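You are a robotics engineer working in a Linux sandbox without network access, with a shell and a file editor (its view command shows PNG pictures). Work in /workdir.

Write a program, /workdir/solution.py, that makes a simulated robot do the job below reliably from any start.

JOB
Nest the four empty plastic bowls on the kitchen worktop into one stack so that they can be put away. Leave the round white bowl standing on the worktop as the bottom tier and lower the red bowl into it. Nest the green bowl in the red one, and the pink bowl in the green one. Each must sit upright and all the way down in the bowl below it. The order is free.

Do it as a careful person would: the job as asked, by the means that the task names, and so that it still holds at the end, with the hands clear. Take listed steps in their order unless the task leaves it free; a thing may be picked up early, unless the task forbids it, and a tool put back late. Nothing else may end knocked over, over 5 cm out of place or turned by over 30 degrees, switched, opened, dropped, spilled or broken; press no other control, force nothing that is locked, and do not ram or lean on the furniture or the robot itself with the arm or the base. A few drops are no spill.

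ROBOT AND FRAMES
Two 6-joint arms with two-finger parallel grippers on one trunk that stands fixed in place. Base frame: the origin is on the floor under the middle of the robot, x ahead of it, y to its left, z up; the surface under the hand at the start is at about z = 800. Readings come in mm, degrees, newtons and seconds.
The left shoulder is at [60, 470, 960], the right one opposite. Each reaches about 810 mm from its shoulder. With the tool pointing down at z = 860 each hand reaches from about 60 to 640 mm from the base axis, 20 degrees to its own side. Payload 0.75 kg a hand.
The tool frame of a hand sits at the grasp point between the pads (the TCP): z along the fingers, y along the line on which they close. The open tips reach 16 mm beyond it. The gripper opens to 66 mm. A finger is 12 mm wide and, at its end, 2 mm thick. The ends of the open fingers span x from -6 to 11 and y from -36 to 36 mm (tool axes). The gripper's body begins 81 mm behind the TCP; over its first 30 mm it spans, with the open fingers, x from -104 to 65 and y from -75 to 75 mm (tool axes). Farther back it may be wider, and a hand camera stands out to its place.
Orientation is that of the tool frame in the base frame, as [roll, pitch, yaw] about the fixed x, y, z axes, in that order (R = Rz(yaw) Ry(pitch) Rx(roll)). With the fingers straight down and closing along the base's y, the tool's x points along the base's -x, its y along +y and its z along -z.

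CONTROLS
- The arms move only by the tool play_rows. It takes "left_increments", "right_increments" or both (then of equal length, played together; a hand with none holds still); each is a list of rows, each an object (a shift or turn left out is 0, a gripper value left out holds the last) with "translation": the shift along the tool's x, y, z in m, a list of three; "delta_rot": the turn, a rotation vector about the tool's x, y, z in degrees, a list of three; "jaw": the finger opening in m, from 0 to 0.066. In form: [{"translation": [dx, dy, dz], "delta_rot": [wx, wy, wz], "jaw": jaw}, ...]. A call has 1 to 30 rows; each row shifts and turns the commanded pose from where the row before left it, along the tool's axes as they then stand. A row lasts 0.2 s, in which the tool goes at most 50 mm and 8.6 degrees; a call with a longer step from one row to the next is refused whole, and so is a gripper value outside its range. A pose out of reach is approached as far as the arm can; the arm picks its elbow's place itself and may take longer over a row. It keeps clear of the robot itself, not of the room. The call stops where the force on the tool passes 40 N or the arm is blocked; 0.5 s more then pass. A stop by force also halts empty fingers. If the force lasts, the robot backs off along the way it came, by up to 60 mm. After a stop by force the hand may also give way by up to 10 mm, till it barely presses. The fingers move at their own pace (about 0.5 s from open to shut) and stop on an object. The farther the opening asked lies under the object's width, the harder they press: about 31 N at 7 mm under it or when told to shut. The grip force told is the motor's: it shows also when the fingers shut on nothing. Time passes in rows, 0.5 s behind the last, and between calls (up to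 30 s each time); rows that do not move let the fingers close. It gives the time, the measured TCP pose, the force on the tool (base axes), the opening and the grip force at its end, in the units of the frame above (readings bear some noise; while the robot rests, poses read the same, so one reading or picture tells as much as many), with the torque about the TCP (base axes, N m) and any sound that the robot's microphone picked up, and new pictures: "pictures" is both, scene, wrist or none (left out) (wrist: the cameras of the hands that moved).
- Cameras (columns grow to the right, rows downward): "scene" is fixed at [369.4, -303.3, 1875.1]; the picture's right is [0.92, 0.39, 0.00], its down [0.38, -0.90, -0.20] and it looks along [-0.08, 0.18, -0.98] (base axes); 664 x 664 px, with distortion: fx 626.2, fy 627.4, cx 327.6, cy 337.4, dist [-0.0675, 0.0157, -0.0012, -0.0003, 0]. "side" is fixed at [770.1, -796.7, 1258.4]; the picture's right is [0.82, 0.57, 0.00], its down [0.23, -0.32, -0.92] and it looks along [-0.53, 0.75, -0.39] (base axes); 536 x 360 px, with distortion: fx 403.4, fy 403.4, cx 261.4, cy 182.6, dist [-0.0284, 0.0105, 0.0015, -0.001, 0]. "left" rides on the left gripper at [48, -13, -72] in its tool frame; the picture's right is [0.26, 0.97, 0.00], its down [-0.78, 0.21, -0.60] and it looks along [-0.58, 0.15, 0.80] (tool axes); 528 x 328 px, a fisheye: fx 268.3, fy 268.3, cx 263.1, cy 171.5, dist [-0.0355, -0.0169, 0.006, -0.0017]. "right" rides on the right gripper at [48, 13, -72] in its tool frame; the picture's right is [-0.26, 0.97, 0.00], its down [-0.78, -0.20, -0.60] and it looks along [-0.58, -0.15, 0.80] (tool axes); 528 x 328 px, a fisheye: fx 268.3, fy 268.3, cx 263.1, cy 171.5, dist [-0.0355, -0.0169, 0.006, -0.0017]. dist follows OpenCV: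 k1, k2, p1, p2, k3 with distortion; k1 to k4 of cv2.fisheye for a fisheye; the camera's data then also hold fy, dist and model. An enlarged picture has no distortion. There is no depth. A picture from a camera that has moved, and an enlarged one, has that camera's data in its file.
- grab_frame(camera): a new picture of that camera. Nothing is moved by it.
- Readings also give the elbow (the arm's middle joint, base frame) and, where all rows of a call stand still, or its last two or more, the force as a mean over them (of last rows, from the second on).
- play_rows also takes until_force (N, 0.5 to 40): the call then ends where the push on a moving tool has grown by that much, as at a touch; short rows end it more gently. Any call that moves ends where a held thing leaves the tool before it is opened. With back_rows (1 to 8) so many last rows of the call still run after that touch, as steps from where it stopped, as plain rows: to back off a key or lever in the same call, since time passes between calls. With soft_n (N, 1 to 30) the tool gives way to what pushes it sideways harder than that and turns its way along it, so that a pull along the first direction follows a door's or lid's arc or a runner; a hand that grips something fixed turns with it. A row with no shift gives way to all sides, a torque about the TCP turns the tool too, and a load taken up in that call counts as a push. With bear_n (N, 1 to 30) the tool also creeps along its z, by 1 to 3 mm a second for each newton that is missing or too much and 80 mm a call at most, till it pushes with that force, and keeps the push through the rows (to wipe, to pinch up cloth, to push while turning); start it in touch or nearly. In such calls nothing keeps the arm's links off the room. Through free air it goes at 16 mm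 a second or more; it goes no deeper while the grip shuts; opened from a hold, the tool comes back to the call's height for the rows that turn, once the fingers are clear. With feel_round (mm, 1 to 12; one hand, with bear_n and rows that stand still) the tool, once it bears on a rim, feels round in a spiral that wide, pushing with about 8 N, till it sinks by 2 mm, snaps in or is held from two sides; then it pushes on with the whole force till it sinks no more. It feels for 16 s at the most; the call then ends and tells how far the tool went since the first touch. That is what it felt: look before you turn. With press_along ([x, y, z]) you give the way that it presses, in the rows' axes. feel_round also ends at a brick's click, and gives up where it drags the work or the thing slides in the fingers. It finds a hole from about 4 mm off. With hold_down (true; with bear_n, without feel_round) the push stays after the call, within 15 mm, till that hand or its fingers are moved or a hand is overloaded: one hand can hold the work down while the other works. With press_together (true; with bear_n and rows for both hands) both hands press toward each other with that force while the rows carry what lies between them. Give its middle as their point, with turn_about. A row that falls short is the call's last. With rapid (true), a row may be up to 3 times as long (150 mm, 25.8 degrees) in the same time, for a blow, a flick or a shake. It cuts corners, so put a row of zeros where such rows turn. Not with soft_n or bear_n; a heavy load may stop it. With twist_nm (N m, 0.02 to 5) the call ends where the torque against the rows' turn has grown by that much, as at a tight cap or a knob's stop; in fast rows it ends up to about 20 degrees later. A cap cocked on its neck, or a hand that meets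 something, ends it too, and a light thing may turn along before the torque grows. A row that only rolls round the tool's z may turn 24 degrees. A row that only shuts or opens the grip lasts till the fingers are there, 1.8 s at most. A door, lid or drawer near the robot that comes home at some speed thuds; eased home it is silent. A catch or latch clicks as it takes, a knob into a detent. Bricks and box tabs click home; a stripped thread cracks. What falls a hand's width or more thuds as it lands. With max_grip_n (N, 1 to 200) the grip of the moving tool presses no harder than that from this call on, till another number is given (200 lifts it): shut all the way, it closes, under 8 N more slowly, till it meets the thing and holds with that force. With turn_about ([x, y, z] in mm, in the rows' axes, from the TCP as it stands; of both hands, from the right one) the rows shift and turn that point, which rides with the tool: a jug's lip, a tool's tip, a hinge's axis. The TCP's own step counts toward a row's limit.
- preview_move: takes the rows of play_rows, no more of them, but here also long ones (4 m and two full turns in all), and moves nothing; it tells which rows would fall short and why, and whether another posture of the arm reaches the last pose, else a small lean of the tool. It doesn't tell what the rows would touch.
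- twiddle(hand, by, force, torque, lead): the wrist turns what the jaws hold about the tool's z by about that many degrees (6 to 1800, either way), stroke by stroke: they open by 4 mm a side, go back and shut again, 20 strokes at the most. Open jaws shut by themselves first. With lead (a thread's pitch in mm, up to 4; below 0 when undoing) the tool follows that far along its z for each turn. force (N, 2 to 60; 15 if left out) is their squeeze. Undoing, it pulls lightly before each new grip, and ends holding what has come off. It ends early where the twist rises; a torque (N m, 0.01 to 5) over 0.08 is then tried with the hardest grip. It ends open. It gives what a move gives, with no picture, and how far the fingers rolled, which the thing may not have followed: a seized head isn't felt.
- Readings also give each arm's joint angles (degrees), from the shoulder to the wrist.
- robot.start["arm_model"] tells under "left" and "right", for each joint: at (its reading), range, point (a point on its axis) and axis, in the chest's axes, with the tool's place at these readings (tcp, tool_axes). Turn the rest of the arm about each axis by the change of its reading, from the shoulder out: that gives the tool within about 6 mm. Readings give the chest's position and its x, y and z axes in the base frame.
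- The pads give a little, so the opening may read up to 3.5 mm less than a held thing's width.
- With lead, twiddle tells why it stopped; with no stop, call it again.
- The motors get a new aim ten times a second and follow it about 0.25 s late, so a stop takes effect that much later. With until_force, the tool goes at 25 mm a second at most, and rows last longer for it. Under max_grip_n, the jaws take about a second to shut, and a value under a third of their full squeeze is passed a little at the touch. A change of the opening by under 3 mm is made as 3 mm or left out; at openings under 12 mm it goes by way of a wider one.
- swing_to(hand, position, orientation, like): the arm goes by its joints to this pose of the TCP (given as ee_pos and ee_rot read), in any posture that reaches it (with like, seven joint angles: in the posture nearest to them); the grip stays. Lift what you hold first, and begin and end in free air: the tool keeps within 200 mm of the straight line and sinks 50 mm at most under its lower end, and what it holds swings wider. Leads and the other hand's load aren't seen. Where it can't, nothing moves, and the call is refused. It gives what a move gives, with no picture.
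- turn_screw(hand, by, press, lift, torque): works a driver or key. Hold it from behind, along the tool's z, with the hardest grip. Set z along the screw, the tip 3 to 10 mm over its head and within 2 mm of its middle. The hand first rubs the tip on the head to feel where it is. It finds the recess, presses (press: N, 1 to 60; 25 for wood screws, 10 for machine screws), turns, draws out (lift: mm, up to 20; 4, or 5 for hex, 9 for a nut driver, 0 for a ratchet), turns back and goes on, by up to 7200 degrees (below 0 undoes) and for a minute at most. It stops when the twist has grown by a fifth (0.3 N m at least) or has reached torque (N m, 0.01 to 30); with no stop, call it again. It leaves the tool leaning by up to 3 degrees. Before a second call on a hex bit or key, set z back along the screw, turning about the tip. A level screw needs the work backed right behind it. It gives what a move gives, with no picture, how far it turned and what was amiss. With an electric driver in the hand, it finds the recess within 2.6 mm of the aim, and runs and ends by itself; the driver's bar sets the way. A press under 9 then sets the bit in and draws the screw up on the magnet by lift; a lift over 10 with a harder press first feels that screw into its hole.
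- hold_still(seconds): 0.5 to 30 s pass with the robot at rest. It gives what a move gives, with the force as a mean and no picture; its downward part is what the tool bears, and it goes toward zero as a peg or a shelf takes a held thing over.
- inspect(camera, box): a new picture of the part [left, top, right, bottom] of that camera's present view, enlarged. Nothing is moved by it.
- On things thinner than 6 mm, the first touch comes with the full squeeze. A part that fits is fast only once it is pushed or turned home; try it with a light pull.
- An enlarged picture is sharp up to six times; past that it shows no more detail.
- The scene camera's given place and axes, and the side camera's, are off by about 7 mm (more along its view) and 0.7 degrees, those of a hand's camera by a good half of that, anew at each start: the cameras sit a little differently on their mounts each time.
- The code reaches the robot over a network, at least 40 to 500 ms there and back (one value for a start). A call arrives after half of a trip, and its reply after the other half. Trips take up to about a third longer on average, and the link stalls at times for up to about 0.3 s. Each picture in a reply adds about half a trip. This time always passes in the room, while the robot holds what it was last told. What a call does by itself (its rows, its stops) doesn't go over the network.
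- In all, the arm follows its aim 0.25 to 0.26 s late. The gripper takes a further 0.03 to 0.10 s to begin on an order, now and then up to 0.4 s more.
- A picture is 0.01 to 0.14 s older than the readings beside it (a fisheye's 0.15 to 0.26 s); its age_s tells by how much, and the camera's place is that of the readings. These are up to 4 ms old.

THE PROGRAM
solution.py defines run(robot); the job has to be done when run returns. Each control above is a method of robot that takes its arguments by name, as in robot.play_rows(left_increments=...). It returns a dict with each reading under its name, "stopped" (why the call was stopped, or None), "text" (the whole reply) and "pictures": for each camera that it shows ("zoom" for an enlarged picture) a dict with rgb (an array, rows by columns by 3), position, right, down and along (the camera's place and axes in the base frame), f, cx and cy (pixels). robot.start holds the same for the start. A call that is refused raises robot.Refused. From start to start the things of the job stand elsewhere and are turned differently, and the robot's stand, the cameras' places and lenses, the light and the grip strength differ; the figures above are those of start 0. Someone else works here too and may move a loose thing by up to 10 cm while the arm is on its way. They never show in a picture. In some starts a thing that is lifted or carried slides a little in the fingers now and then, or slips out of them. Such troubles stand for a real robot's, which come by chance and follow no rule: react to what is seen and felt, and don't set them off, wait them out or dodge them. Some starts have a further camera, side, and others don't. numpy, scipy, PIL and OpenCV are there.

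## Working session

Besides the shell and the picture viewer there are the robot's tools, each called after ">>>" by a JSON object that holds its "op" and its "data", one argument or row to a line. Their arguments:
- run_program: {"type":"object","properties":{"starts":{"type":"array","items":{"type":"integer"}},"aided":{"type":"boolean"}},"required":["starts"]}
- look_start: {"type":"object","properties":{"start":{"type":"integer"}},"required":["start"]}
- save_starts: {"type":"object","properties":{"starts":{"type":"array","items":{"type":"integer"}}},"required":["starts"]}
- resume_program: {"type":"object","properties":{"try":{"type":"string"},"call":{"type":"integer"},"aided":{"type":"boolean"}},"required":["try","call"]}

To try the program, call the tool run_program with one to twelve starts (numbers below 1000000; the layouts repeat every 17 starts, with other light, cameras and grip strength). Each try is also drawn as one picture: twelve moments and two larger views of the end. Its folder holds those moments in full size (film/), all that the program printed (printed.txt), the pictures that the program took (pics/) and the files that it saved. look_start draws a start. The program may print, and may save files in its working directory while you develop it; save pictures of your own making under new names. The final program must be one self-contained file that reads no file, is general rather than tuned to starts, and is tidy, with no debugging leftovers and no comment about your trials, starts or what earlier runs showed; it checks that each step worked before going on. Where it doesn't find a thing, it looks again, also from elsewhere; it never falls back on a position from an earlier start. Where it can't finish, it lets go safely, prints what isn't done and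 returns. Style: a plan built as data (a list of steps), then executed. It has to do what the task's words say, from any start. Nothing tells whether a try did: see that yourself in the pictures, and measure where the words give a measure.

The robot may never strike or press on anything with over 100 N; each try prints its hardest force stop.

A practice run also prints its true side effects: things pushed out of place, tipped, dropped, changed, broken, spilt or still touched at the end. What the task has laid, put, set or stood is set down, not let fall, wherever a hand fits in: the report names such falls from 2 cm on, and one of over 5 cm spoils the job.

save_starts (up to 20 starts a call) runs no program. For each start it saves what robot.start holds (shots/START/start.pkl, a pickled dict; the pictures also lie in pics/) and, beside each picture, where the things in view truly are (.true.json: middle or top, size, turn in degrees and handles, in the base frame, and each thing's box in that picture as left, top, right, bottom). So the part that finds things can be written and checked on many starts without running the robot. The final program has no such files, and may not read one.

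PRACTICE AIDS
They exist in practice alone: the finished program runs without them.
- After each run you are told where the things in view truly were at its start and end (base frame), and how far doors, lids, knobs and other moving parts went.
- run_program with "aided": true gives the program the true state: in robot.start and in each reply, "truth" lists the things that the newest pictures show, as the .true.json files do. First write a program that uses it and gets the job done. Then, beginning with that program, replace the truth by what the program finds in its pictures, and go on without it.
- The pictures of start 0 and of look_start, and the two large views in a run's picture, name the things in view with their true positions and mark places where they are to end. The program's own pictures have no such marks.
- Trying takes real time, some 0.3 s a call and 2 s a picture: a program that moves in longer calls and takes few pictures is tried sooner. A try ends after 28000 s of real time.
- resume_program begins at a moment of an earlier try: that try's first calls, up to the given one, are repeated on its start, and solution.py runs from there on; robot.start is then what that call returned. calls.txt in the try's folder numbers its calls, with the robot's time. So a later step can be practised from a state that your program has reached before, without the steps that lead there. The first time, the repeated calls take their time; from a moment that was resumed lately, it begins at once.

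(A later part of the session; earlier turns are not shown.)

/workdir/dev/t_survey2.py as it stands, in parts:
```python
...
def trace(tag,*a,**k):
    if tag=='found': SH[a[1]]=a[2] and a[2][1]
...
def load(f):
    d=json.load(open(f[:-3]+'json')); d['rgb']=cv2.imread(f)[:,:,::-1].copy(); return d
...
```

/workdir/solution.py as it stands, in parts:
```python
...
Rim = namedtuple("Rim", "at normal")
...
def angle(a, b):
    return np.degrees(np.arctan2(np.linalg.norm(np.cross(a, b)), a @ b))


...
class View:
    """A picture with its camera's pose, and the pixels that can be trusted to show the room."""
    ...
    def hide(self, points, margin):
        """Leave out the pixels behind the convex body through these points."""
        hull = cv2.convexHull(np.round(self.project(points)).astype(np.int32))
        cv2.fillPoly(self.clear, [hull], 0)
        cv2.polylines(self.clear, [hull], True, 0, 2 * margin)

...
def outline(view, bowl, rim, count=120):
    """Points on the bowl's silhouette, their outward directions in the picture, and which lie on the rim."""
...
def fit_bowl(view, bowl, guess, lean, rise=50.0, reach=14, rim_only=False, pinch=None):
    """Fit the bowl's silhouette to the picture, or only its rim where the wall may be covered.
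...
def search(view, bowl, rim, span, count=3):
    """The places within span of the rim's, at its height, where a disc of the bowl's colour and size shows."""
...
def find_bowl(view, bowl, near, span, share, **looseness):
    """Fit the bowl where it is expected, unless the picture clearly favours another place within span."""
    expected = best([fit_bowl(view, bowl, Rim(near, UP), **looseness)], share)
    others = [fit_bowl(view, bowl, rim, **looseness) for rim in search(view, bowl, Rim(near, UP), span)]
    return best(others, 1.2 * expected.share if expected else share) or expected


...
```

View /workdir/runs/023_start308/film.png

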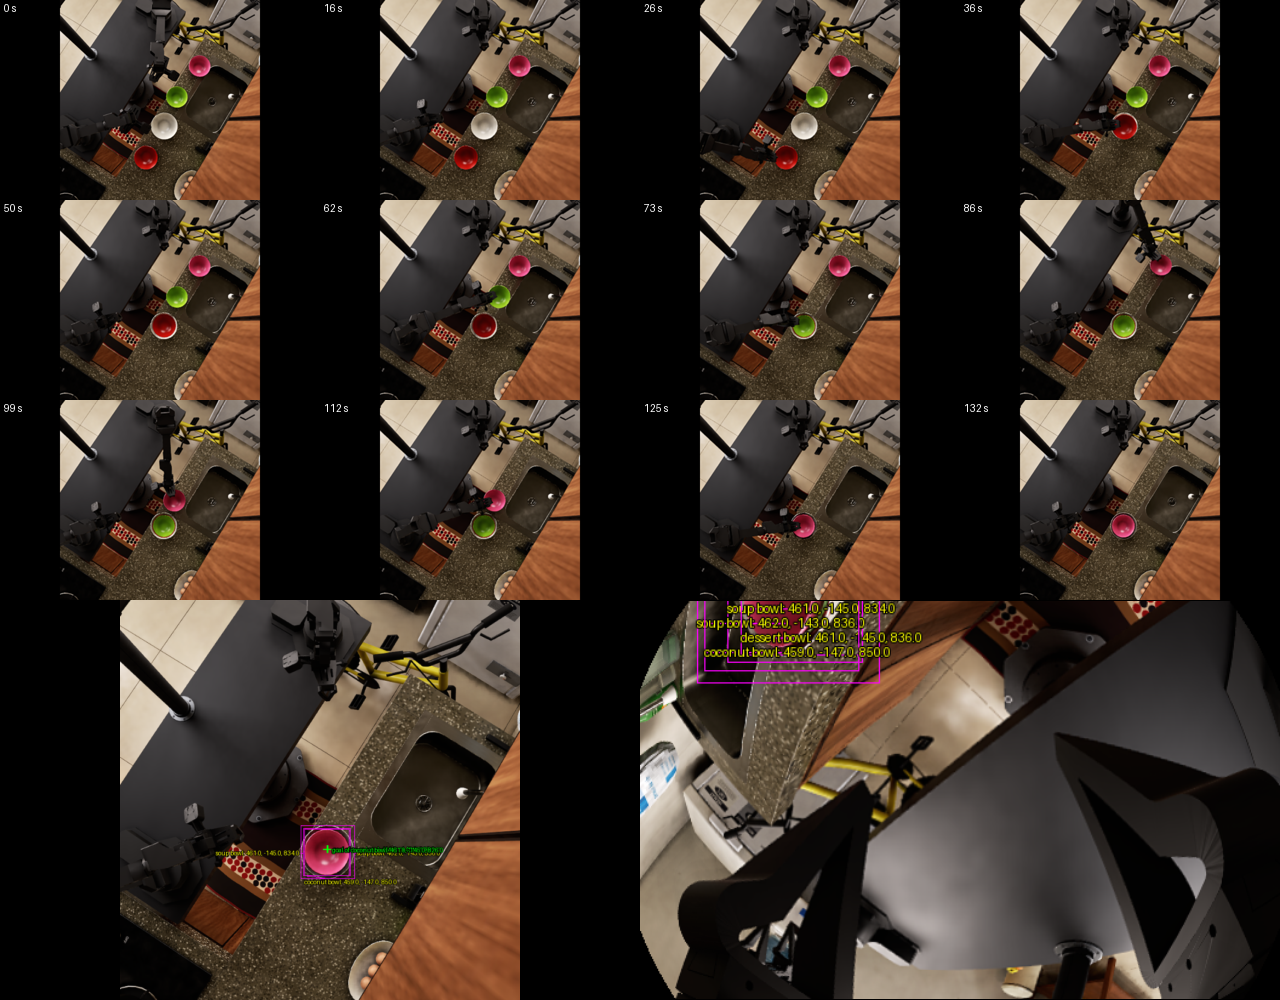

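```bash
cd /workdir && ls runs/023_start308/pics | grep png | tail -6; tail -12 runs/023_start308/calls.txt; python3 dev/rel.py pink 011 012 013 017 019 022 2>&1 | sed 's/  */ /g' | grep -v "end z878 t0" | cut -c1-130; grep -h "verdict" -B2 runs/0{17,19,22}_start*/trace.txt | grep -A2 "after .* pink" | grep -v "^--" | paste - - - | sed -E 's/.*pink sh ([0-9.]+).* n \[([^]]*)\].* tilt ([0-9]+).*white.* true \[([^]]*)\].*verdict(.*)/sh \1 truetilt \3 true [\4] \5/' | sort -k4n | tail -50
```

```text
094_right.png
098_right.png
100_right.png
102_right.png
107_right.png
109_scene.png
79 119.0 s play_rows
80 119.1 s grab_frame
81 121.5 s play_rows
82 121.6 s grab_frame
83 123.2 s play_rows
84 123.3 s grab_frame
85 125.2 s play_rows
86 127.3 s play_rows
87 128.9 s play_rows
88 129.0 s grab_frame
89 131.6 s play_rows
90 131.7 s grab_frame
011_start2 r dep 32 w 2.1 h 13 rad 2 tan -1 t1 mis 1 | open z882 t3 lo t2 | end z881 t4 mis 0
011_start13 r dep 1 w 2.1 h 7 rad -1 tan -0 t2 mis 14 | open z885 t2 lo t0 | end z885 t2 mis 14
012_start15 r dep 27 w 2.1 h 12 rad -2 tan 2 t0 mis 17 | open z886 t2 lo t2 | end z885 t2 mis 16
012_start16 l dep 28 w 2.3 h 11 rad 0 tan -1 t1 mis 14 | open z886 t3 lo t3 | end z886 t7 mis 14
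012_start18 l dep 30 w 2.3 h 13 rad 1 tan -1 t0 mis 16 | open z885 t1 lo t1 | end z885 t2 mis 15
012_start19 r dep 28 w 2.2 h 13 rad -3 tan -0 t1 mis -18 | open z886 t2 lo t3 | end z886 t4 mis -18
012_start20 r dep 22 w 2.3 h 7 rad 1 tan -1 t1 mis -13 | open z885 t2 lo t2 | end z883 t1 mis -11
012_start22 l dep 22 w 2.0 h 8 rad -1 tan -1 t0 mis 12 | open z887 t4 lo t4 | end z884 t3 mis 10
012_start25 l dep 29 w 4.2 h 14 rad 2 tan -2 t0 mis -17 | open z890 t4 lo t1 | end z887 t8 mis -14
012_start27 l dep 25 w 2.0 h 10 rad 2 tan -1 t0 mis 12 | open z885 t2 lo t1 | end z884 t2 mis 12
012_start30 r dep 39 w 3.8 h 15 rad 5 tan -4 t3 mis 9 | open z890 t12 lo t2 | end z887 t14 mis 8
012_start30 r dep 23 w 2.3 h 7 rad 1 tan -1 t2 mis -14 | open z885 t2 lo t1 | end z884 t0 mis -13
012_start31 l dep 24 w 4.0 h 10 rad 1 tan -2 t1 mis -18 | open z889 t3 lo t2 | end z886 t6 mis -14
012_start33 l dep 8 w 2.1 h 8 rad -1 tan -1 t1 mis 17 | open z885 t1 lo t0 | end z885 t1 mis 17
012_start38 r dep 28 w 4.2 h 15 rad -1 tan -1 t1 mis 15 | open z893 t2 lo t3 | end z890 t10 mis 12
013_start18 l dep 27 w 2.3 h 10 rad -0 tan -2 t0 mis 16 | open z886 t1 lo t2 | end z885 t3 mis 16
013_start20 r dep 28 w 2.3 h 12 rad -1 tan -0 t0 mis -12 | open z885 t1 lo t2 | end z884 t2 mis -10
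013_start20 r dep 10 w 3.0 h 6 rad 1 tan 0 t2 mis -10 | open z884 t2 lo t0 | end z884 t2 mis -10
013_start22 l dep 4 w 2.0 h 8 rad 1 tan -1 t1 mis 14 | open z884 t1 lo t0 | end z884 t1 mis 14
013_start25 l dep 31 w 4.2 h 14 rad 1 tan -3 t1 mis 17 | open z889 t5 lo t0 | end z887 t8 mis 17
013_start27 l dep 31 w 2.0 h 15 rad 2 tan 1 t1 mis 12 | open z885 t2 lo t0 | end z885 t4 mis 11
013_start35 l dep 27 w 2.2 h 10 rad -2 tan 0 t1 mis 15 | open z886 t2 lo t3 | end z886 t6 mis 15
013_start35 r dep 11 w 2.2 h -12 rad -144 tan -127 t2 mis 8 | open z861 t0 lo t0 | end z861 t0 mis 8
013_start35 r dep 32 w 2.2 h 14 rad 3 tan 1 t2 mis -12 | open z887 t5 lo t2 | end z884 t4 mis -9
013_start35 r dep 13 w 2.2 h 5 rad 0 tan 0 t2 mis 10 | open z883 t2 lo t0 | end z883 t2 mis 10
013_start36 r dep 26 w 2.2 h 9 rad -2 tan 1 t1 mis -17 | open z887 t2 lo t3 | end z886 t4 mis -18
013_start37 r dep 24 w 2.2 h 7 rad -0 tan 1 t2 mis -13 | open z886 t1 lo t2 | end z884 t2 mis -13
013_start40 l dep 31 w 2.2 h 16 rad 2 tan -3 t1 mis -17 | open z890 t2 lo t1 | end z890 t8 mis -14
013_start40 r dep 23 w 2.2 h 11 rad 3 tan 1 t3 mis 10 | open z889 t4 lo t3 | end z880 t0 mis 0
013_start41 l dep 25 w 2.2 h 10 rad 0 tan -1 t2 mis 17 | open z886 t3 lo t3 | end z885 t1 mis 16
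013_start43 l dep 28 w 2.2 h 11 rad 1 tan 1 t1 mis 15 | open z890 t2 lo t3 | end z886 t8 mis 12
013_start43 r dep 14 w 2.3 h -17 rad -136 tan -137 t1 mis 9 | open z861 t0 lo t0 | end z861 t0 mis 10
013_start44 r dep 25 w 2.4 h 11 rad -0 tan 1 t2 mis 17 | open z888 t2 lo t2 | end z888 t10 mis 16
017_start48 l dep 30 w 4.2 h 13 rad 1 tan -2 t1 mis -2 | open z889 t1 lo t2 | end z881 t2 mis 0
017_start48 r dep 8 w 2.3 h 10 rad -1 tan 1 t1 mis -17 | open z888 t1 lo t0 | end z888 t1 mis -17
017_start48 r dep 19 w 4.2 h 7 rad 1 tan 1 t3 mis -1 | open z885 t4 lo t5 | end z880 t1 mis 0
017_start54 r dep 29 w 2.3 h 11 rad 2 tan -2 t0 mis 3 | open z885 t4 lo t2 | end z879 t0 mis 0
022_start8 l dep 30 w 4.1 h 14 rad 0 tan -1 t1 mis -14 | open z892 t4 lo t3 | end z890 t14 mis -11
022_start11 l dep 27 w 2.2 h 12 rad 1 tan -2 t0 mis 11 | open z885 t2 lo t1 | end z882 t3 mis 6
022_start22 l dep 22 w 2.0 h 6 rad 0 tan 0 t1 mis -12 | open z887 t4 lo t4 | end z884 t3 mis -10
022_start26 l dep 26 w 2.2 h 15 rad 1 tan 1 t1 mis -1 | open z880 t1 lo t1 | end z878 t2 mis 0
[ 73 125.0] after    l pink  sh 0.84/0.99 at [ 392.5 -104.1  883.9] n [ 3.2 -1.2] err [-5.5 -3.1  1.7] tilt 3	[ 73 125.0] after    l white sh 0.61/0.65 at [ 393.5 -106.2  872. ] n [ 0.3 -0.4] err [-6.5 -3.2  0.8] tilt 0 rel [-1.   2.  11.9] true [-2.  2. 11.]	[ 73 125.0] verdict  False 4.4 3.4
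[ 74 137.5] after    r pink  sh 0.88/0.94 at [ 406.2 -107.3  877.5] n [-0.6 -1.8] err [ 2.2 -5.3 -0.7] tilt 0	[ 74 137.5] after    r white sh 0.41/0.51 at [ 406.8 -108.7  871.6] n [ 0.2 -0. ] err [ 1.8 -5.7  0.4] tilt 0 rel [-0.7  1.4  5.9] true [-1.  1.  7.]	[ 74 137.5] verdict  True -1.6 1.9
[ 75 128.2] after    l pink  sh 0.94/0.97 at [ 388.8 -107.1  881.8] n [ 2.4 -0.4] err [-9.2 -6.1 -0.5] tilt 3	[ 75 128.2] after    l white sh 0.72/0.79 at [ 389.1 -108.9  870.8] n [0.6 0.1] err [-10.9  -5.9  -0.4] tilt 0 rel [-0.4  1.7 10.9] true [-2.  2. 11.]	[ 75 128.2] verdict  False 3.4 2.4
[ 76 128.1] after    l pink  sh 0.88/0.99 at [405.7 -89.1 876.4] n [1.1 1.6] err [ 0.7  7.9 -1.8] tilt 0	[ 76 128.1] after    l white sh 0.64/0.72 at [406.2 -89.9 869.9] n [ 0.4 -0. ] err [ 1.2  8.1 -1.4] tilt 0 rel [-0.5  0.8  6.6] true [0. 1. 7.]	[ 76 128.1] verdict  True -0.9 2.0
[ 77 106.9] after    l pink  sh 0.92/1.00 at [457.2 -87.8 872.6] n [-0.5  1.5] err [ 2.2  9.2 -5.6] tilt 0	[ 77 106.9] after    l white sh 0.52/0.62 at [455.5 -88.6 865.8] n [-0.  -0.2] err [ 1.5  9.4 -5.5] tilt 0 rel [1.7 0.8 6.8] true [1. 1. 7.]	[ 77 106.9] verdict  True -0.7 1.6
[ 77 133.3] after    l pink  sh 0.95/1.00 at [ 395.3 -104.3  877.8] n [1.  1.5] err [-6.7 -3.3 -0.5] tilt 0	[ 77 133.3] after    l white sh 0.72/0.82 at [ 396.2 -105.5  870.9] n [ 0.3 -0.5] err [-6.8 -2.5 -0.3] tilt 0 rel [-0.9  1.2  6.8] true [-1.  2.  7.]	[ 77 133.3] verdict  True -0.7 1.8
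[ 78 113.9] after    l pink  sh 0.86/1.00 at [404.5 -95.8 879.3] n [1.1 0.6] err [-2.5  0.2  1. ] tilt 0	[ 78 113.9] after    l white sh 0.94/0.97 at [403.9 -98.  873.1] n [ 0.6 -0. ] err [-2.1  0.   1.8] tilt 0 rel [0.6 2.2 6.2] true [1. 2. 7.]	[ 78 113.9] verdict  True -1.3 1.2
[ 82 127.5] after    l pink  sh 0.84/0.97 at [ 389.6 -103.3  884.7] n [0.5 0.8] err [-2.4 -3.3  4.5] tilt 0	[ 82 127.5] after    l white sh 0.49/0.60 at [ 390.  -104.5  874.9] n [-0.3 -0.1] err [-2.  -4.5  3.6] tilt 0 rel [-0.4  1.3  9.9] true [0. 0. 9.]	[ 82 127.5] verdict  False 2.4 0.9
[ 84 130.3] after    l pink  sh 0.95/1.00 at [ 384.1 -107.6  884.7] n [0.6 1.8] err [-7.9 -7.6  4.5] tilt 0	[ 84 130.3] after    l white sh 0.66/0.71 at [ 384.  -108.7  875.8] n [0.5 0.4] err [-8.  -8.7  4.6] tilt 0 rel [0.1 1.1 8.9] true [0. 0. 9.]	[ 84 130.3] verdict  True 1.4 1.9
[ 86 133.9] after    l pink  sh 0.87/0.97 at [ 393.6 -101.4  882.3] n [-0.7  0.1] err [ 1.6 -1.4  2. ] tilt 0	[ 86 133.9] after    l white sh 0.46/0.54 at [ 394.1 -102.6  872.8] n [-0.6 -0.3] err [ 2.1 -2.6  1.6] tilt 0 rel [-0.5  1.2  9.5] true [0. 0. 9.]	[ 86 133.9] verdict  False 2.0 0.7
[ 88 138.1] after    l pink  sh 0.98/1.00 at [391.8 -79.8 879.4] n [1.4 1.6] err [-3.2  0.2  1.1] tilt 0	[ 88 138.1] after    l white sh 0.72/0.78 at [393.5 -80.  872.6] n [ 0.5 -0.2] err [-3.5 -0.   1.4] tilt 0 rel [-1.7  0.2  6.7] true [-2.  0.  7.]	[ 88 138.1] verdict  True -0.8 2.1
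[ 91 133.2] after    r pink  sh 0.93/1.00 at [ 580.6 -131.9  872.5] n [-0.8 -1.6] err [ 1.6 -7.9 -5.7] tilt 0	[ 91 133.2] after    r white sh 0.55/0.62 at [ 582.  -130.8  865.6] n [0.2 0.2] err [ 2.  -7.8 -5.6] tilt 0 rel [-1.4 -1.1  6.9] true [-1. -1.  7.]	[ 91 133.2] verdict  True -0.6 1.8
[ 92 128.2] after    l pink  sh 0.79/0.94 at [ 395.1 -105.8  879.2] n [2.  0.7] err [-1.9  1.2  1. ] tilt 0	[ 92 128.2] after    l white sh 0.61/0.66 at [ 396.5 -107.1  870.7] n [-0.  -0.4] err [-1.5  0.9 -0.6] tilt 0 rel [-1.4  1.3  8.5] true [-1.  1.  7.]	[ 92 128.2] verdict  True 1.0 2.1
[ 92 134.5] after    l pink  sh 0.89/1.00 at [385.9 -74.1 891.5] n [  8.7 -10.6] err [ 0.9 -4.1  1.3] tilt 14	[ 92 134.5] after    l white sh 0.77/0.84 at [388.4 -77.  873.4] n [ 0.4 -0.6] err [-2.6  1.   2.2] tilt 0 rel [-2.5  2.9 18.1] true [-6.  8. 19.]	[ 92 134.5] verdict  False 10.6 13.8
[ 92 144.1] after    r pink  sh 0.87/1.00 at [ 430.7 -153.8  874. ] n [-0.4 -0.1] err [ 1.7 -4.8 -4.3] tilt 0	[ 92 144.1] after    r white sh 0.67/0.91 at [ 432.6 -152.8  868. ] n [0.2 0.3] err [ 2.6 -4.8 -3.3] tilt 0 rel [-1.8 -1.   6. ] true [-1. -1.  7.]	[ 92 144.1] verdict  True -1.5 0.4
[ 93 134.7] after    r pink  sh 0.88/0.94 at [ 463.  -137.2  878. ] n [-1.1 -0.4] err [ 4.  -4.2 -0.3] tilt 0	[ 93 134.7] after    r white sh 0.50/0.70 at [ 464.6 -136.1  872. ] n [-0.3  0.2] err [ 4.6 -4.1  0.8] tilt 0 rel [-1.6 -1.1  5.9] true [-1. -1.  7.]	[ 93 134.7] verdict  True -1.6 1.2
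[ 94 134.4] after    r pink  sh 0.98/1.00 at [ 529.  -148.8  878.3] n [-0.7 -1.3] err [-4.   4.2  0. ] tilt 0	[ 94 134.4] after    r white sh 0.54/0.63 at [ 528.  -149.6  871.6] n [0.  0.1] err [-4.   3.4  0.4] tilt 0 rel [1.  0.8 6.6] true [1. 0. 7.]	[ 94 134.4] verdict  True -0.9 1.5
[ 94 136.4] after    l pink  sh 0.89/1.00 at [ 399.5 -109.4  876.8] n [-0.3 -0.6] err [-0.5  1.6 -1.5] tilt 0	[ 94 136.4] after    l white sh 0.62/0.85 at [ 400.5 -110.5  870.4] n [-0.2 -0.7] err [-0.5  1.5 -0.8] tilt 0 rel [-1.   1.2  6.4] true [-1.  1.  7.]	[ 94 136.4] verdict  True -1.1 0.7
[ 94 137.1] after    l pink  sh 0.95/1.00 at [381.2 -75.1 888.3] n [  9.2 -10.6] err [-3.8 -5.1 -2. ] tilt 14	[ 94 137.1] after    l white sh 0.90/0.90 at [383.3 -78.2 870. ] n [ 1.2 -0.4] err [-7.7 -0.2 -1.2] tilt 0 rel [-2.1  3.1 18.3] true [-6.  8. 19.]	[ 94 137.1] verdict  False 10.8 14.2
[ 94 157.5] after    r pink  sh 0.95/1.00 at [ 398.1 -106.9  879.2] n [-1.  -0.1] err [-5.9  1.1 -4. ] tilt 1	[ 94 157.5] after    r white sh 0.31/0.44 at [ 396.8 -107.7  869.5] n [-0.  0.] err [-5.2  1.3 -1.8] tilt 0 rel [1.3 0.9 9.8] true [ 2.  1. 12.]	[ 94 157.5] verdict  False 2.3 1.0
[ 95 142.5] after    l pink  sh 0.90/0.98 at [ 443.8 -108.2  886. ] n [ 1.8 -1.4] err [-0.2 -1.2  1.8] tilt 3	[ 95 142.5] after    l white sh 0.63/0.72 at [ 444.5 -110.1  873.7] n [0.2 0.1] err [-0.5  0.9  2.4] tilt 0 rel [-0.7  1.9 12.3] true [-1.  4. 13.]	[ 95 142.5] verdict  False 4.8 2.3
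[ 96 138.4] after    l pink  sh 0.90/1.00 at [ 400.2 -106.8  880.9] n [-0.   0.5] err [-1.8 -3.8  2.6] tilt 0	[ 96 138.4] after    l white sh 0.63/0.69 at [ 401.9 -106.7  874.4] n [-0.1 -0.4] err [-2.1 -3.7  3.2] tilt 0 rel [-1.7 -0.2  6.5] true [-2.  0.  7.]	[ 96 138.4] verdict  True -1.0 0.5
[ 96 160.8] after    r pink  sh 0.88/0.93 at [ 400.3 -101.4  883.2] n [-1.4 -1.2] err [-3.7  6.6 -0. ] tilt 1	[ 96 160.8] after    r white sh 0.57/0.68 at [ 398.6 -102.3  872.6] n [-0.1 -0.3] err [-3.4  6.7  1.3] tilt 0 rel [ 1.7  0.9 10.6] true [ 2.  1. 12.]	[ 96 160.8] verdict  False 3.1 1.9
[ 97 135.9] after    r pink  sh 0.92/0.99 at [ 581.8 -130.9  875. ] n [-0.9 -0.5] err [ 3.8 -4.9 -4.2] tilt 0	[ 97 135.9] after    r white sh 0.54/0.69 at [ 583.7 -130.4  868.6] n [-0.1 -0.1] err [ 3.7 -5.4 -2.7] tilt 0 rel [-1.9 -0.5  6.4] true [-2. -1.  8.]	[ 97 135.9] verdict  True -1.1 1.0
[ 97 145.1] after    l pink  sh 0.89/1.00 at [ 439.3 -108.6  883.8] n [ 2.  -1.8] err [-4.7 -1.6 -0.4] tilt 3	[ 97 145.1] after    l white sh 0.62/0.78 at [ 439.7 -110.8  872.2] n [0.4 0.3] err [-5.3  0.2  1. ] tilt 0 rel [-0.4  2.1 11.6] true [-1.  4. 13.]	[ 97 145.1] verdict  False 4.1 2.7
[ 98 147.4] after    l pink  sh 0.88/1.00 at [ 440.7 -111.9  875.5] n [ 0.  -0.6] err [-4.3 -1.9 -2.7] tilt 0	[ 98 147.4] after    l white sh 0.89/1.00 at [ 442.2 -113.9  869. ] n [-0.  -0.9] err [-3.8 -1.9 -2.3] tilt 0 rel [-1.5  1.9  6.5] true [-1.  2.  7.]	[ 98 147.4] verdict  True -1.0 0.6
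[ 99 141.2] after    l pink  sh 0.94/0.97 at [446.6 -87.5 873.7] n [0.5 1.6] err [ 1.6  9.5 -4.5] tilt 0	[ 99 141.2] after    l white sh 0.62/0.66 at [447.3 -87.8 866.7] n [-0.  -0.1] err [ 1.3  9.2 -4.6] tilt 0 rel [-0.7  0.2  7.1] true [-1.  0.  7.]	[ 99 141.2] verdict  True -0.4 1.7
[105 148.2] after    r pink  sh 0.82/0.93 at [ 441.8 -165.7  875.5] n [ 0.2 -0.4] err [-3.2 -0.7 -2.8] tilt 0	[105 148.2] after    r white sh 0.68/0.83 at [ 443.  -164.1  869.1] n [0.2 0.1] err [-3.  -1.1 -2.1] tilt 0 rel [-1.2 -1.6  6.3] true [-1. -2.  7.]	[105 148.2] verdict  True -1.2 0.4
[105 161.3] after    r pink  sh 0.91/0.98 at [ 389.9 -102.4  885.9] n [-0.2 -0.7] err [ 0.9 -0.4 -2.4] tilt 1	[105 161.3] after    r white sh 0.42/0.54 at [ 391.  -103.1  872.9] n [-0.1 -0. ] err [-0.  -1.1  1.6] tilt 0 rel [-1.   0.8 13. ] true [-2.  0. 17.]	[105 161.3] verdict  False 5.5 0.7
[107 150.5] after    l pink  sh 1.00/1.00 at [443.5 -96.6 875.9] n [ 0.5 -2.5] err [-3.5 -2.6 -2.4] tilt 2	[107 150.5] after    l white sh 0.88/0.93 at [444.1 -98.3 868.8] n [ 0. -1.] err [-3.9 -1.3 -2.4] tilt 0 rel [-0.6  1.7  7.1] true [-1.  3.  7.]	[107 150.5] verdict  True -0.4 2.5
[107 164.3] after    r pink  sh 0.95/1.00 at [ 386.6 -101.9  886.8] n [ 0.6 -0.8] err [-2.4  0.1 -1.4] tilt 1	[107 164.3] after    r white sh 0.52/0.64 at [ 387.7 -101.7  872.3] n [-0.  -0.2] err [-3.3  0.3  1. ] tilt 0 rel [-1.1 -0.1 14.5] true [-2.  0. 17.]	[107 164.3] verdict  False 7.0 1.0
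[108 144.6] after    r pink  sh 0.82/0.97 at [ 448.4 -152.7  876.4] n [-0.3 -2.5] err [-3.6  0.3 -1.8] tilt 0	[108 144.6] after    r white sh 0.64/0.69 at [ 449.6 -151.4  869. ] n [0.1 0.2] err [-3.4 -0.4 -2.3] tilt 0 rel [-1.2 -1.3  7.5] true [-1. -2.  7.]	[108 144.6] verdict  True -0.0 2.5
[112 208.8] after    r pink  sh 0.95/1.00 at [548.1 -86.8 875. ] n [-0.7 -2. ] err [-0.9 -3.8 -3.3] tilt 0	[112 208.8] after    r white sh 0.75/0.79 at [549.4 -87.3 868.6] n [0.2 0. ] err [-0.6 -4.3 -2.6] tilt 0 rel [-1.3  0.5  6.4] true [-1.  0.  7.]	[112 208.8] verdict  True -1.1 2.1
[113 173.2] after    r pink  sh 0.89/1.00 at [ 433.4 -153.4  874.4] n [-0.4 -0.6] err [ 2.4 -3.4 -3.8] tilt 0	[113 173.2] after    r white sh 0.62/0.85 at [ 434.4 -152.1  868.4] n [-0.   0.3] err [ 2.4 -4.1 -2.9] tilt 0 rel [-1.  -1.3  6.1] true [-1. -2.  7.]	[113 173.2] verdict  True -1.4 0.7
[114 187.2] after    r pink  sh 0.87/1.00 at [ 390.7 -102.8  873.7] n [-0.5 -0.3] err [-6.3  2.2 -4.6] tilt 0	[114 187.2] after    r white sh 0.55/0.61 at [ 393.3 -104.5  867.3] n [0.5 0.3] err [-5.7  1.5 -4. ] tilt 0 rel [-2.6  1.8  6.4] true [-2.  1.  7.]	[114 187.2] verdict  True -1.1 0.6
[116 168.3] after    r pink  sh 0.94/1.00 at [392.7 -88.5 883.5] n [-1.5 -1.7] err [-0.3 -4.5 -2.7] tilt 1	[116 168.3] after    r white sh 0.33/0.44 at [391.7 -89.7 871.2] n [-0. -0.] err [ 0.7 -4.7 -0. ] tilt 0 rel [ 1.   1.2 12.3] true [ 2.  1. 15.]	[116 168.3] verdict  False 4.8 2.2
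[118 171.0] after    r pink  sh 0.95/0.97 at [393.2 -88.9 884.9] n [-1.2 -1.9] err [ 0.2 -4.9 -1.4] tilt 1	[118 171.0] after    r white sh 0.55/0.65 at [392.1 -89.7 871.5] n [-0.1  0. ] err [ 1.1 -4.7  0.3] tilt 0 rel [ 1.   0.8 13.3] true [ 2.  1. 15.]	[118 171.0] verdict  False 5.8 2.2
[123 182.3] after    r pink  sh 0.88/0.97 at [ 447.9 -113.   878.7] n [-0.9  0.1] err [ 3.9 -1.   0.4] tilt 0	[123 182.3] after    r white sh 0.51/0.66 at [ 449.2 -112.   872.7] n [-0.   0.3] err [ 4.2 -1.   1.4] tilt 0 rel [-1.3 -1.   6. ] true [-1. -1.  7.]	[123 182.3] verdict  True -1.5 0.9
[129 193.8] after    r pink  sh 0.88/0.96 at [ 392.3 -109.2  880.5] n [-0.8 -0.5] err [ 0.3 -1.2  0.3] tilt 1	[129 193.8] after    r white sh 0.39/0.47 at [ 392.3 -110.   872.1] n [0.1 0.1] err [ 0.3 -1.   0.9] tilt 0 rel [-0.   0.8  8.4] true [0. 1. 9.]	[129 193.8] verdict  True 0.9 1.0
[139 197.1] after    r pink  sh 0.95/1.00 at [395.4 -92.6 882.5] n [-0.4 -1.2] err [ 0.4 -3.6 -1.7] tilt 1	[139 197.1] after    r white sh 0.42/0.57 at [395.4 -92.6 870.6] n [ 0.1 -0. ] err [ 0.4 -3.6 -0.6] tilt 0 rel [ 0.  -0.  11.9] true [ 0.  0. 13.]	[139 197.1] verdict  False 4.4 1.3
[141 199.6] after    r pink  sh 0.96/0.99 at [395.6 -93.3 883. ] n [-0.2 -1.1] err [ 0.6 -4.3 -1.2] tilt 1	[141 199.6] after    r white sh 0.53/0.68 at [395.5 -93.2 871. ] n [-0.1  0.1] err [ 0.5 -4.2 -0.3] tilt 0 rel [ 0.1 -0.1 12.1] true [ 0.  0. 13.]	[141 199.6] verdict  False 4.6 1.1
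[160 222.9] after    r pink  sh 0.91/1.00 at [389.4 -86.5 876.8] n [-0.3 -1.3] err [ 0.4 -3.5 -2.5] tilt 0	[160 222.9] after    r white sh 0.58/0.65 at [389.7 -87.9 869.9] n [0.2 0. ] err [ 0.7 -3.9 -1.4] tilt 0 rel [-0.3  1.3  6.9] true [0. 1. 8.]	[160 222.9] verdict  True -0.6 1.4
```

```bash
cd /workdir && cat > /tmp/tilt.py <<'EOF'
import sys, json, glob, re, os, numpy as np, importlib.util
from PIL import Image
from collections import defaultdict
spec=importlib.util.spec_from_file_location('s','/workdir/solution.py'); s=importlib.util.module_from_spec(spec); spec.loader.exec_module(s)
j=json.load(open('runs/023_start308/pics/107_right.json')); print(list(j))
j=j.get('camera',j)
pic=dict(j,rgb=np.array(Image.open('runs/023_start308/pics/107_right.png').convert('RGB')))
pic.setdefault('f',pic.get('fx'))
v=s.View(pic)
p=s.find_bowl(v,s.PINK,np.array([460,-145,880.]),140,0.35,lean=10)
import copy
v2=copy.copy(v); v2.clear=v.clear.copy(); v2.hide(s.outline(v,s.PINK,p)[0],2)
w=s.fit_bowl(v2,s.WHITE,s.Rim(p.at-[0,0,8],s.UP),lean=8,rise=8)
print(p,w,'tilt between',s.angle(p.normal,w.normal),'to read vertical',s.angle(p.normal,s.UP))
A=defaultdict(list)
for r in '014 015 016 017 019 020 021 022'.split():
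  for d in glob.glob(f'runs/{r}_start*/trace.txt'):
    last={}
    for l in open(d):
        m=re.search(r'\] after +\w (red|green|pink) .* n \[(.*?)\]( err .* tilt (\d+))?',l)
        if m:
            t=np.hypot(*map(float,m[2].split()))
            if m[4]: A[m[1],min(int(m[4]),7)].append(t)
            else: last[m[1]]=t
    for k,t in last.items(): A[k,-1].append(t)
for k in sorted(A): x=np.sort(A[k]); print(k,len(x),'min',x[0].round(1),'med',np.median(x).round(1),x[-5:].round(1))
EOF
python3 /tmp/tilt.py
```

```text
['position', 'right', 'down', 'along', 'f', 'cx', 'cy', 'fy', 'dist', 'model', 'age_s']
Fit(at=array([ 462.78134143, -139.38655835,  875.68912515]), normal=array([0.03739019, 0.05057932, 0.99801989]), share=np.float64(0.825), seen=np.float64(1.0)) Fit(at=array([ 464.35719527, -137.96448538,  867.47898545]), normal=array([-0.01033171, -0.00594593,  0.99992895]), share=np.float64(0.6833333333333333), seen=np.float64(0.9)) tilt between 4.240905448125722 to read vertical 3.606232190162541
('green', -1) 36 min 0.6 med 2.0 [3.1 3.6 3.6 4.3 4.4]
('green', 0) 33 min 0.8 med 1.9 [2.2 2.3 2.4 2.4 2.4]
('green', 1) 10 min 0.1 med 0.7 [0.8 0.9 0.9 1.2 4. ]
('green', 3) 3 min 1.6 med 1.6 [1.6 1.6 1.7]
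('green', 4) 7 min 1.9 med 2.5 [2.1 2.5 2.6 3.2 3.4]
('green', 5) 9 min 2.5 med 3.4 [3.4 3.7 4.  4.6 5.2]
('green', 6) 6 min 5.0 med 5.2 [5.1 5.2 5.2 5.4 5.9]
('green', 7) 42 min 6.5 med 9.9 [14.4 15.2 15.2 15.4 25.3]
('pink', -1) 36 min 0.1 med 1.3 [2.2 2.3 2.4 2.7 3.1]
('pink', 0) 27 min 0.4 med 1.3 [1.9 2.1 2.1 2.1 2.5]
('pink', 1) 13 min 0.5 med 1.1 [1.3 1.8 2.2 2.2 2.3]
('pink', 2) 1 min 2.5 med 2.5 [2.5]
('pink', 3) 6 min 1.4 med 2.5 [2.3 2.4 2.5 2.7 3.4]
('pink', 7) 3 min 13.0 med 13.7 [13.  13.7 14. ]
('red', -1) 36 min 0.3 med 1.1 [1.6 1.9 2.1 2.7 3.2]
('red', 0) 44 min 0.3 med 1.2 [2.  2.1 2.1 2.3 2.3]
('red', 2) 1 min 3.3 med 3.3 [3.3]
```

>>> {"op": "run_program", "data": {
  "starts": [312,313,314,315,316,4017,52345,60001,70707,81234,99991,123456]
}}

```text
start 312: the program ran to its end; ended at 110 s after 81 calls; force stops 0; side effects: none; picture: runs/024_start312/film.png
truly, at the start (base frame, mm): soup bowl middle [428.0, -360.0, 830.0], turned -21.0 degrees; soup bowl middle [405.0, -100.0, 836.0], turned -90.0 degrees; dessert bowl middle [399.0, 127.0, 828.0], turned 81.0 degrees; coconut bowl middle [398.0, 381.0, 831.0], turned -117.0 degrees
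truly, at the end (base frame, mm): soup bowl middle [398.0, -101.0, 834.0], turned 24.0 degrees; soup bowl middle [398.0, -103.0, 836.0], turned -87.0 degrees; dessert bowl middle [398.0, -101.0, 836.0], turned 59.0 degrees; coconut bowl middle [398.0, -101.0, 848.0], turned -157.0 degrees
truly, parts that move: bike handlebar turns from -60 (shut) to 60 (open) degrees: -42 at the start, -42 to -42 on the way, -42 at the end
The four bowls are nested.

start 313: the program ran to its end; ended at 111 s after 78 calls; force stops 0; side effects: none; picture: runs/024_start313/film.png
truly, at the start (base frame, mm): soup bowl middle [489.0, -299.0, 830.0], turned 110.0 degrees; soup bowl middle [455.0, -100.0, 836.0], turned -90.0 degrees; dessert bowl middle [442.0, 92.0, 828.0], turned -105.0 degrees; coconut bowl middle [457.0, 291.0, 831.0], turned 94.0 degrees
truly, at the end (base frame, mm): soup bowl middle [451.0, -98.0, 834.0], turned 130.0 degrees; soup bowl middle [452.0, -100.0, 836.0], turned -89.0 degrees; dessert bowl middle [451.0, -98.0, 836.0], turned -122.0 degrees; coconut bowl middle [451.0, -98.0, 848.0], turned 58.0 degrees
truly, parts that move: bike handlebar turns from -60 (shut) to 60 (open) degrees: -42 at the start, -42 to -42 on the way, -42 at the end
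The four bowls are nested.

start 314: the program ran to its end; ended at 154 s after 85 calls; force stops 0; side effects: none; picture: runs/024_start314/film.png
truly, at the start (base frame, mm): soup bowl middle [510.0, -305.0, 830.0], turned -163.0 degrees; soup bowl middle [403.0, -67.0, 836.0], turned -82.0 degrees; dessert bowl middle [389.0, 125.0, 828.0], turned -165.0 degrees; coconut bowl middle [401.0, 332.0, 831.0], turned -165.0 degrees; saucepan middle [132.0, -968.0, 948.0], turned -140.0 degrees; oil bottle cap middle [650.0, -828.0, 991.0], turned -90.0 degrees; rice cooker lever middle [504.0, -950.0, 868.0], slid to -0.0 (shut 0.0, open 18.0); oil bottle middle [650.0, -828.0, 899.0], turned -90.0 degrees; rice cooker lid middle [640.0, -1005.0, 1013.0], turned to -0.0 degrees (shut 0.0, open 88.0); back burner knob middle [-30.0, -748.0, 823.0], turned to 0.0 degrees (shut 0.0, open 160.0)
truly, at the end (base frame, mm): soup bowl middle [398.0, -64.0, 834.0], turned -151.0 degrees; soup bowl middle [400.0, -65.0, 836.0], turned -79.0 degrees; dessert bowl middle [398.0, -64.0, 836.0], turned 174.0 degrees; coconut bowl middle [398.0, -64.0, 848.0], turned 174.0 degrees
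truly, parts that move: rice cooker lever slides from 0 (shut) to 18 (open) mm: -0 at the start, -0 to -0 on the way, -0 at the end; rice cooker lid turns from 0 (shut) to 88 (open) degrees: -0 at the start, -0 to -0 on the way, -0 at the end; back burner knob turns from 0 (shut) to 160 (open) degrees: 0 at the start, 0 to 0 on the way, 0 at the end; bike handlebar turns from -60 (shut) to 60 (open) degrees: -42 at the start, -42 to -42 on the way, -42 at the end
The four bowls are nested.

start 315: the program ran to its end; ended at 111 s after 80 calls; force stops 0; side effects: none; picture: runs/024_start315/film.png
truly, at the start (base frame, mm): soup bowl middle [527.0, -357.0, 830.0], turned 59.0 degrees; soup bowl middle [455.0, -100.0, 836.0], turned -90.0 degrees; dessert bowl middle [450.0, 80.0, 828.0], turned -90.0 degrees; coconut bowl middle [446.0, 262.0, 831.0], turned -72.0 degrees
truly, at the end (base frame, mm): soup bowl middle [455.0, -99.0, 834.0], turned 94.0 degrees; soup bowl middle [455.0, -101.0, 836.0], turned -90.0 degrees; dessert bowl middle [455.0, -100.0, 836.0], turned -81.0 degrees; coconut bowl middle [455.0, -100.0, 848.0], turned -117.0 degrees
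The four bowls are nested.

start 316: the program ran to its end; ended at 169 s after 108 calls; force stops 0; side effects: none; picture: runs/024_start316/film.png
truly, at the start (base frame, mm): soup bowl middle [530.0, -306.0, 830.0], turned 13.0 degrees; soup bowl middle [526.0, -80.0, 836.0], turned 94.0 degrees; dessert bowl middle [517.0, 121.0, 828.0], turned -1.0 degrees; coconut bowl middle [502.0, 322.0, 831.0], turned -74.0 degrees
truly, at the end (base frame, mm): soup bowl middle [517.0, -83.0, 834.0], turned 24.0 degrees; soup bowl middle [519.0, -82.0, 836.0], turned 97.0 degrees; dessert bowl middle [517.0, -83.0, 836.0], turned -12.0 degrees; coconut bowl middle [517.0, -83.0, 848.0], turned -119.0 degrees
truly, parts that move: bike handlebar turns from -60 (shut) to 60 (open) degrees: -42 at the start, -42 to -42 on the way, -42 at the end
The four bowls are nested.

start 4017: the program ran to its end; ended at 117 s after 77 calls; force stops 1, the hardest at 40 N; side effects: none; picture: runs/024_start4017/film.png
truly, at the start (base frame, mm): soup bowl middle [536.0, -328.0, 830.0], turned -94.0 degrees; soup bowl middle [455.0, -100.0, 836.0], turned -90.0 degrees; dessert bowl middle [450.0, 80.0, 828.0], turned -90.0 degrees; coconut bowl middle [453.0, 275.0, 831.0], turned -80.0 degrees
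truly, at the end (base frame, mm): soup bowl middle [450.0, -99.0, 834.0], turned -85.0 degrees; soup bowl middle [451.0, -101.0, 836.0], turned -88.0 degrees; dessert bowl middle [450.0, -99.0, 836.0], turned -83.0 degrees; coconut bowl middle [450.0, -99.0, 848.0], turned -119.0 degrees
The four bowls are nested.

start 52345: the program ran to its end; ended at 151 s after 91 calls; force stops 0; side effects: none; picture: runs/024_start52345/film.png
truly, at the start (base frame, mm): soup bowl middle [474.0, -374.0, 830.0], turned -171.0 degrees; soup bowl middle [466.0, -142.0, 836.0], turned 21.0 degrees; dessert bowl middle [436.0, 61.0, 828.0], turned -88.0 degrees; coconut bowl middle [455.0, 315.0, 831.0], turned -85.0 degrees
truly, at the end (base frame, mm): soup bowl middle [459.0, -145.0, 834.0], turned -159.0 degrees; soup bowl middle [460.0, -144.0, 836.0], turned 23.0 degrees; dessert bowl middle [459.0, -145.0, 836.0], turned -123.0 degrees; coconut bowl middle [459.0, -145.0, 848.0], turned -123.0 degrees
truly, parts that move: bike handlebar turns from -60 (shut) to 60 (open) degrees: -42 at the start, -42 to -42 on the way, -42 at the end
The four bowls are nested.

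start 60001: the program ran to its end; ended at 128 s after 76 calls; force stops 0; side effects: none; picture: runs/024_start60001/film.png
truly, at the start (base frame, mm): soup bowl middle [510.0, -305.0, 830.0], turned -163.0 degrees; soup bowl middle [403.0, -67.0, 836.0], turned -82.0 degrees; dessert bowl middle [389.0, 125.0, 828.0], turned -165.0 degrees; coconut bowl middle [401.0, 332.0, 831.0], turned -165.0 degrees
truly, at the end (base frame, mm): soup bowl middle [396.0, -69.0, 834.0], turned -148.0 degrees; soup bowl middle [397.0, -70.0, 836.0], turned -80.0 degrees; dessert bowl middle [396.0, -69.0, 836.0], turned -179.0 degrees; coconut bowl middle [396.0, -69.0, 848.0], turned -179.0 degrees
truly, parts that move: bike handlebar turns from -60 (shut) to 60 (open) degrees: -42 at the start, -42 to -42 on the way, -42 at the end
The four bowls are nested.

start 70707: the program ran to its end; ended at 163 s after 95 calls; force stops 0; side effects: none; picture: runs/024_start70707/film.png
truly, at the start (base frame, mm): soup bowl middle [521.0, -333.0, 830.0], turned -89.0 degrees; soup bowl middle [536.0, -150.0, 836.0], turned -84.0 degrees; dessert bowl middle [496.0, 51.0, 828.0], turned 117.0 degrees; coconut bowl middle [501.0, 293.0, 831.0], turned -117.0 degrees
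truly, at the end (base frame, mm): soup bowl middle [533.0, -152.0, 834.0], turned -52.0 degrees; soup bowl middle [532.0, -152.0, 836.0], turned -86.0 degrees; dessert bowl middle [534.0, -151.0, 836.0], turned 89.0 degrees; coconut bowl middle [534.0, -152.0, 848.0], turned -163.0 degrees
The four bowls are nested.

start 81234: the program ran to its end; ended at 110 s after 72 calls; force stops 0; side effects: none; picture: runs/024_start81234/film.png
truly, at the start (base frame, mm): soup bowl middle [510.0, -305.0, 830.0], turned -163.0 degrees; soup bowl middle [403.0, -67.0, 836.0], turned -82.0 degrees; dessert bowl middle [389.0, 125.0, 828.0], turned -165.0 degrees; coconut bowl middle [401.0, 332.0, 831.0], turned -165.0 degrees
truly, at the end (base frame, mm): soup bowl middle [399.0, -64.0, 834.0], turned -147.0 degrees; soup bowl middle [400.0, -65.0, 836.0], turned -78.0 degrees; dessert bowl middle [399.0, -64.0, 836.0], turned -180.0 degrees; coconut bowl middle [399.0, -64.0, 848.0], turned 144.0 degrees
truly, parts that move: bike handlebar turns from -60 (shut) to 60 (open) degrees: -42 at the start, -42 to -42 on the way, -42 at the end
The four bowls are nested.

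start 99991: the program ran to its end; ended at 151 s after 92 calls; force stops 0; side effects: none; picture: runs/024_start99991/film.png
truly, at the start (base frame, mm): soup bowl middle [475.0, -329.0, 830.0], turned 86.0 degrees; soup bowl middle [405.0, -100.0, 836.0], turned -90.0 degrees; dessert bowl middle [400.0, 80.0, 828.0], turned -90.0 degrees; coconut bowl middle [391.0, 265.0, 831.0], turned -177.0 degrees; steel fork middle [725.0, -100.0, 889.0], turned -178.0 degrees
truly, at the end (base frame, mm): soup bowl middle [400.0, -121.0, 834.0], turned 84.0 degrees; soup bowl middle [400.0, -120.0, 836.0], turned -93.0 degrees; dessert bowl middle [400.0, -122.0, 836.0], turned -100.0 degrees; coconut bowl middle [400.0, -122.0, 848.0], turned 152.0 degrees
Setback: the green bowl does not sit upright and all the way down in the stack
The four bowls are nested.

start 123456: the program ran to its end; ended at 236 s after 156 calls; force stops 0; side effects: none; picture: runs/024_start123456/film.png
truly, at the start (base frame, mm): soup bowl middle [474.0, -374.0, 830.0], turned -171.0 degrees; soup bowl middle [466.0, -142.0, 836.0], turned 21.0 degrees; dessert bowl middle [436.0, 61.0, 828.0], turned -88.0 degrees; coconut bowl middle [455.0, 315.0, 831.0], turned -85.0 degrees
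truly, at the end (base frame, mm): soup bowl middle [463.0, -140.0, 834.0], turned -160.0 degrees; soup bowl middle [465.0, -142.0, 836.0], turned 21.0 degrees; dessert bowl middle [463.0, -140.0, 836.0], turned -125.0 degrees; coconut bowl middle [463.0, -140.0, 848.0], turned -125.0 degrees
truly, parts that move: bike handlebar turns from -60 (shut) to 60 (open) degrees: -42 at the start, -42 to -42 on the way, -42 at the end
Setback: the pink bowl does not sit upright and all the way down in the stack
Setback: the pink bowl does not sit upright and all the way down in the stack
Setback: the pink bowl does not sit upright and all the way down in the stack
The four bowls are nested.
```

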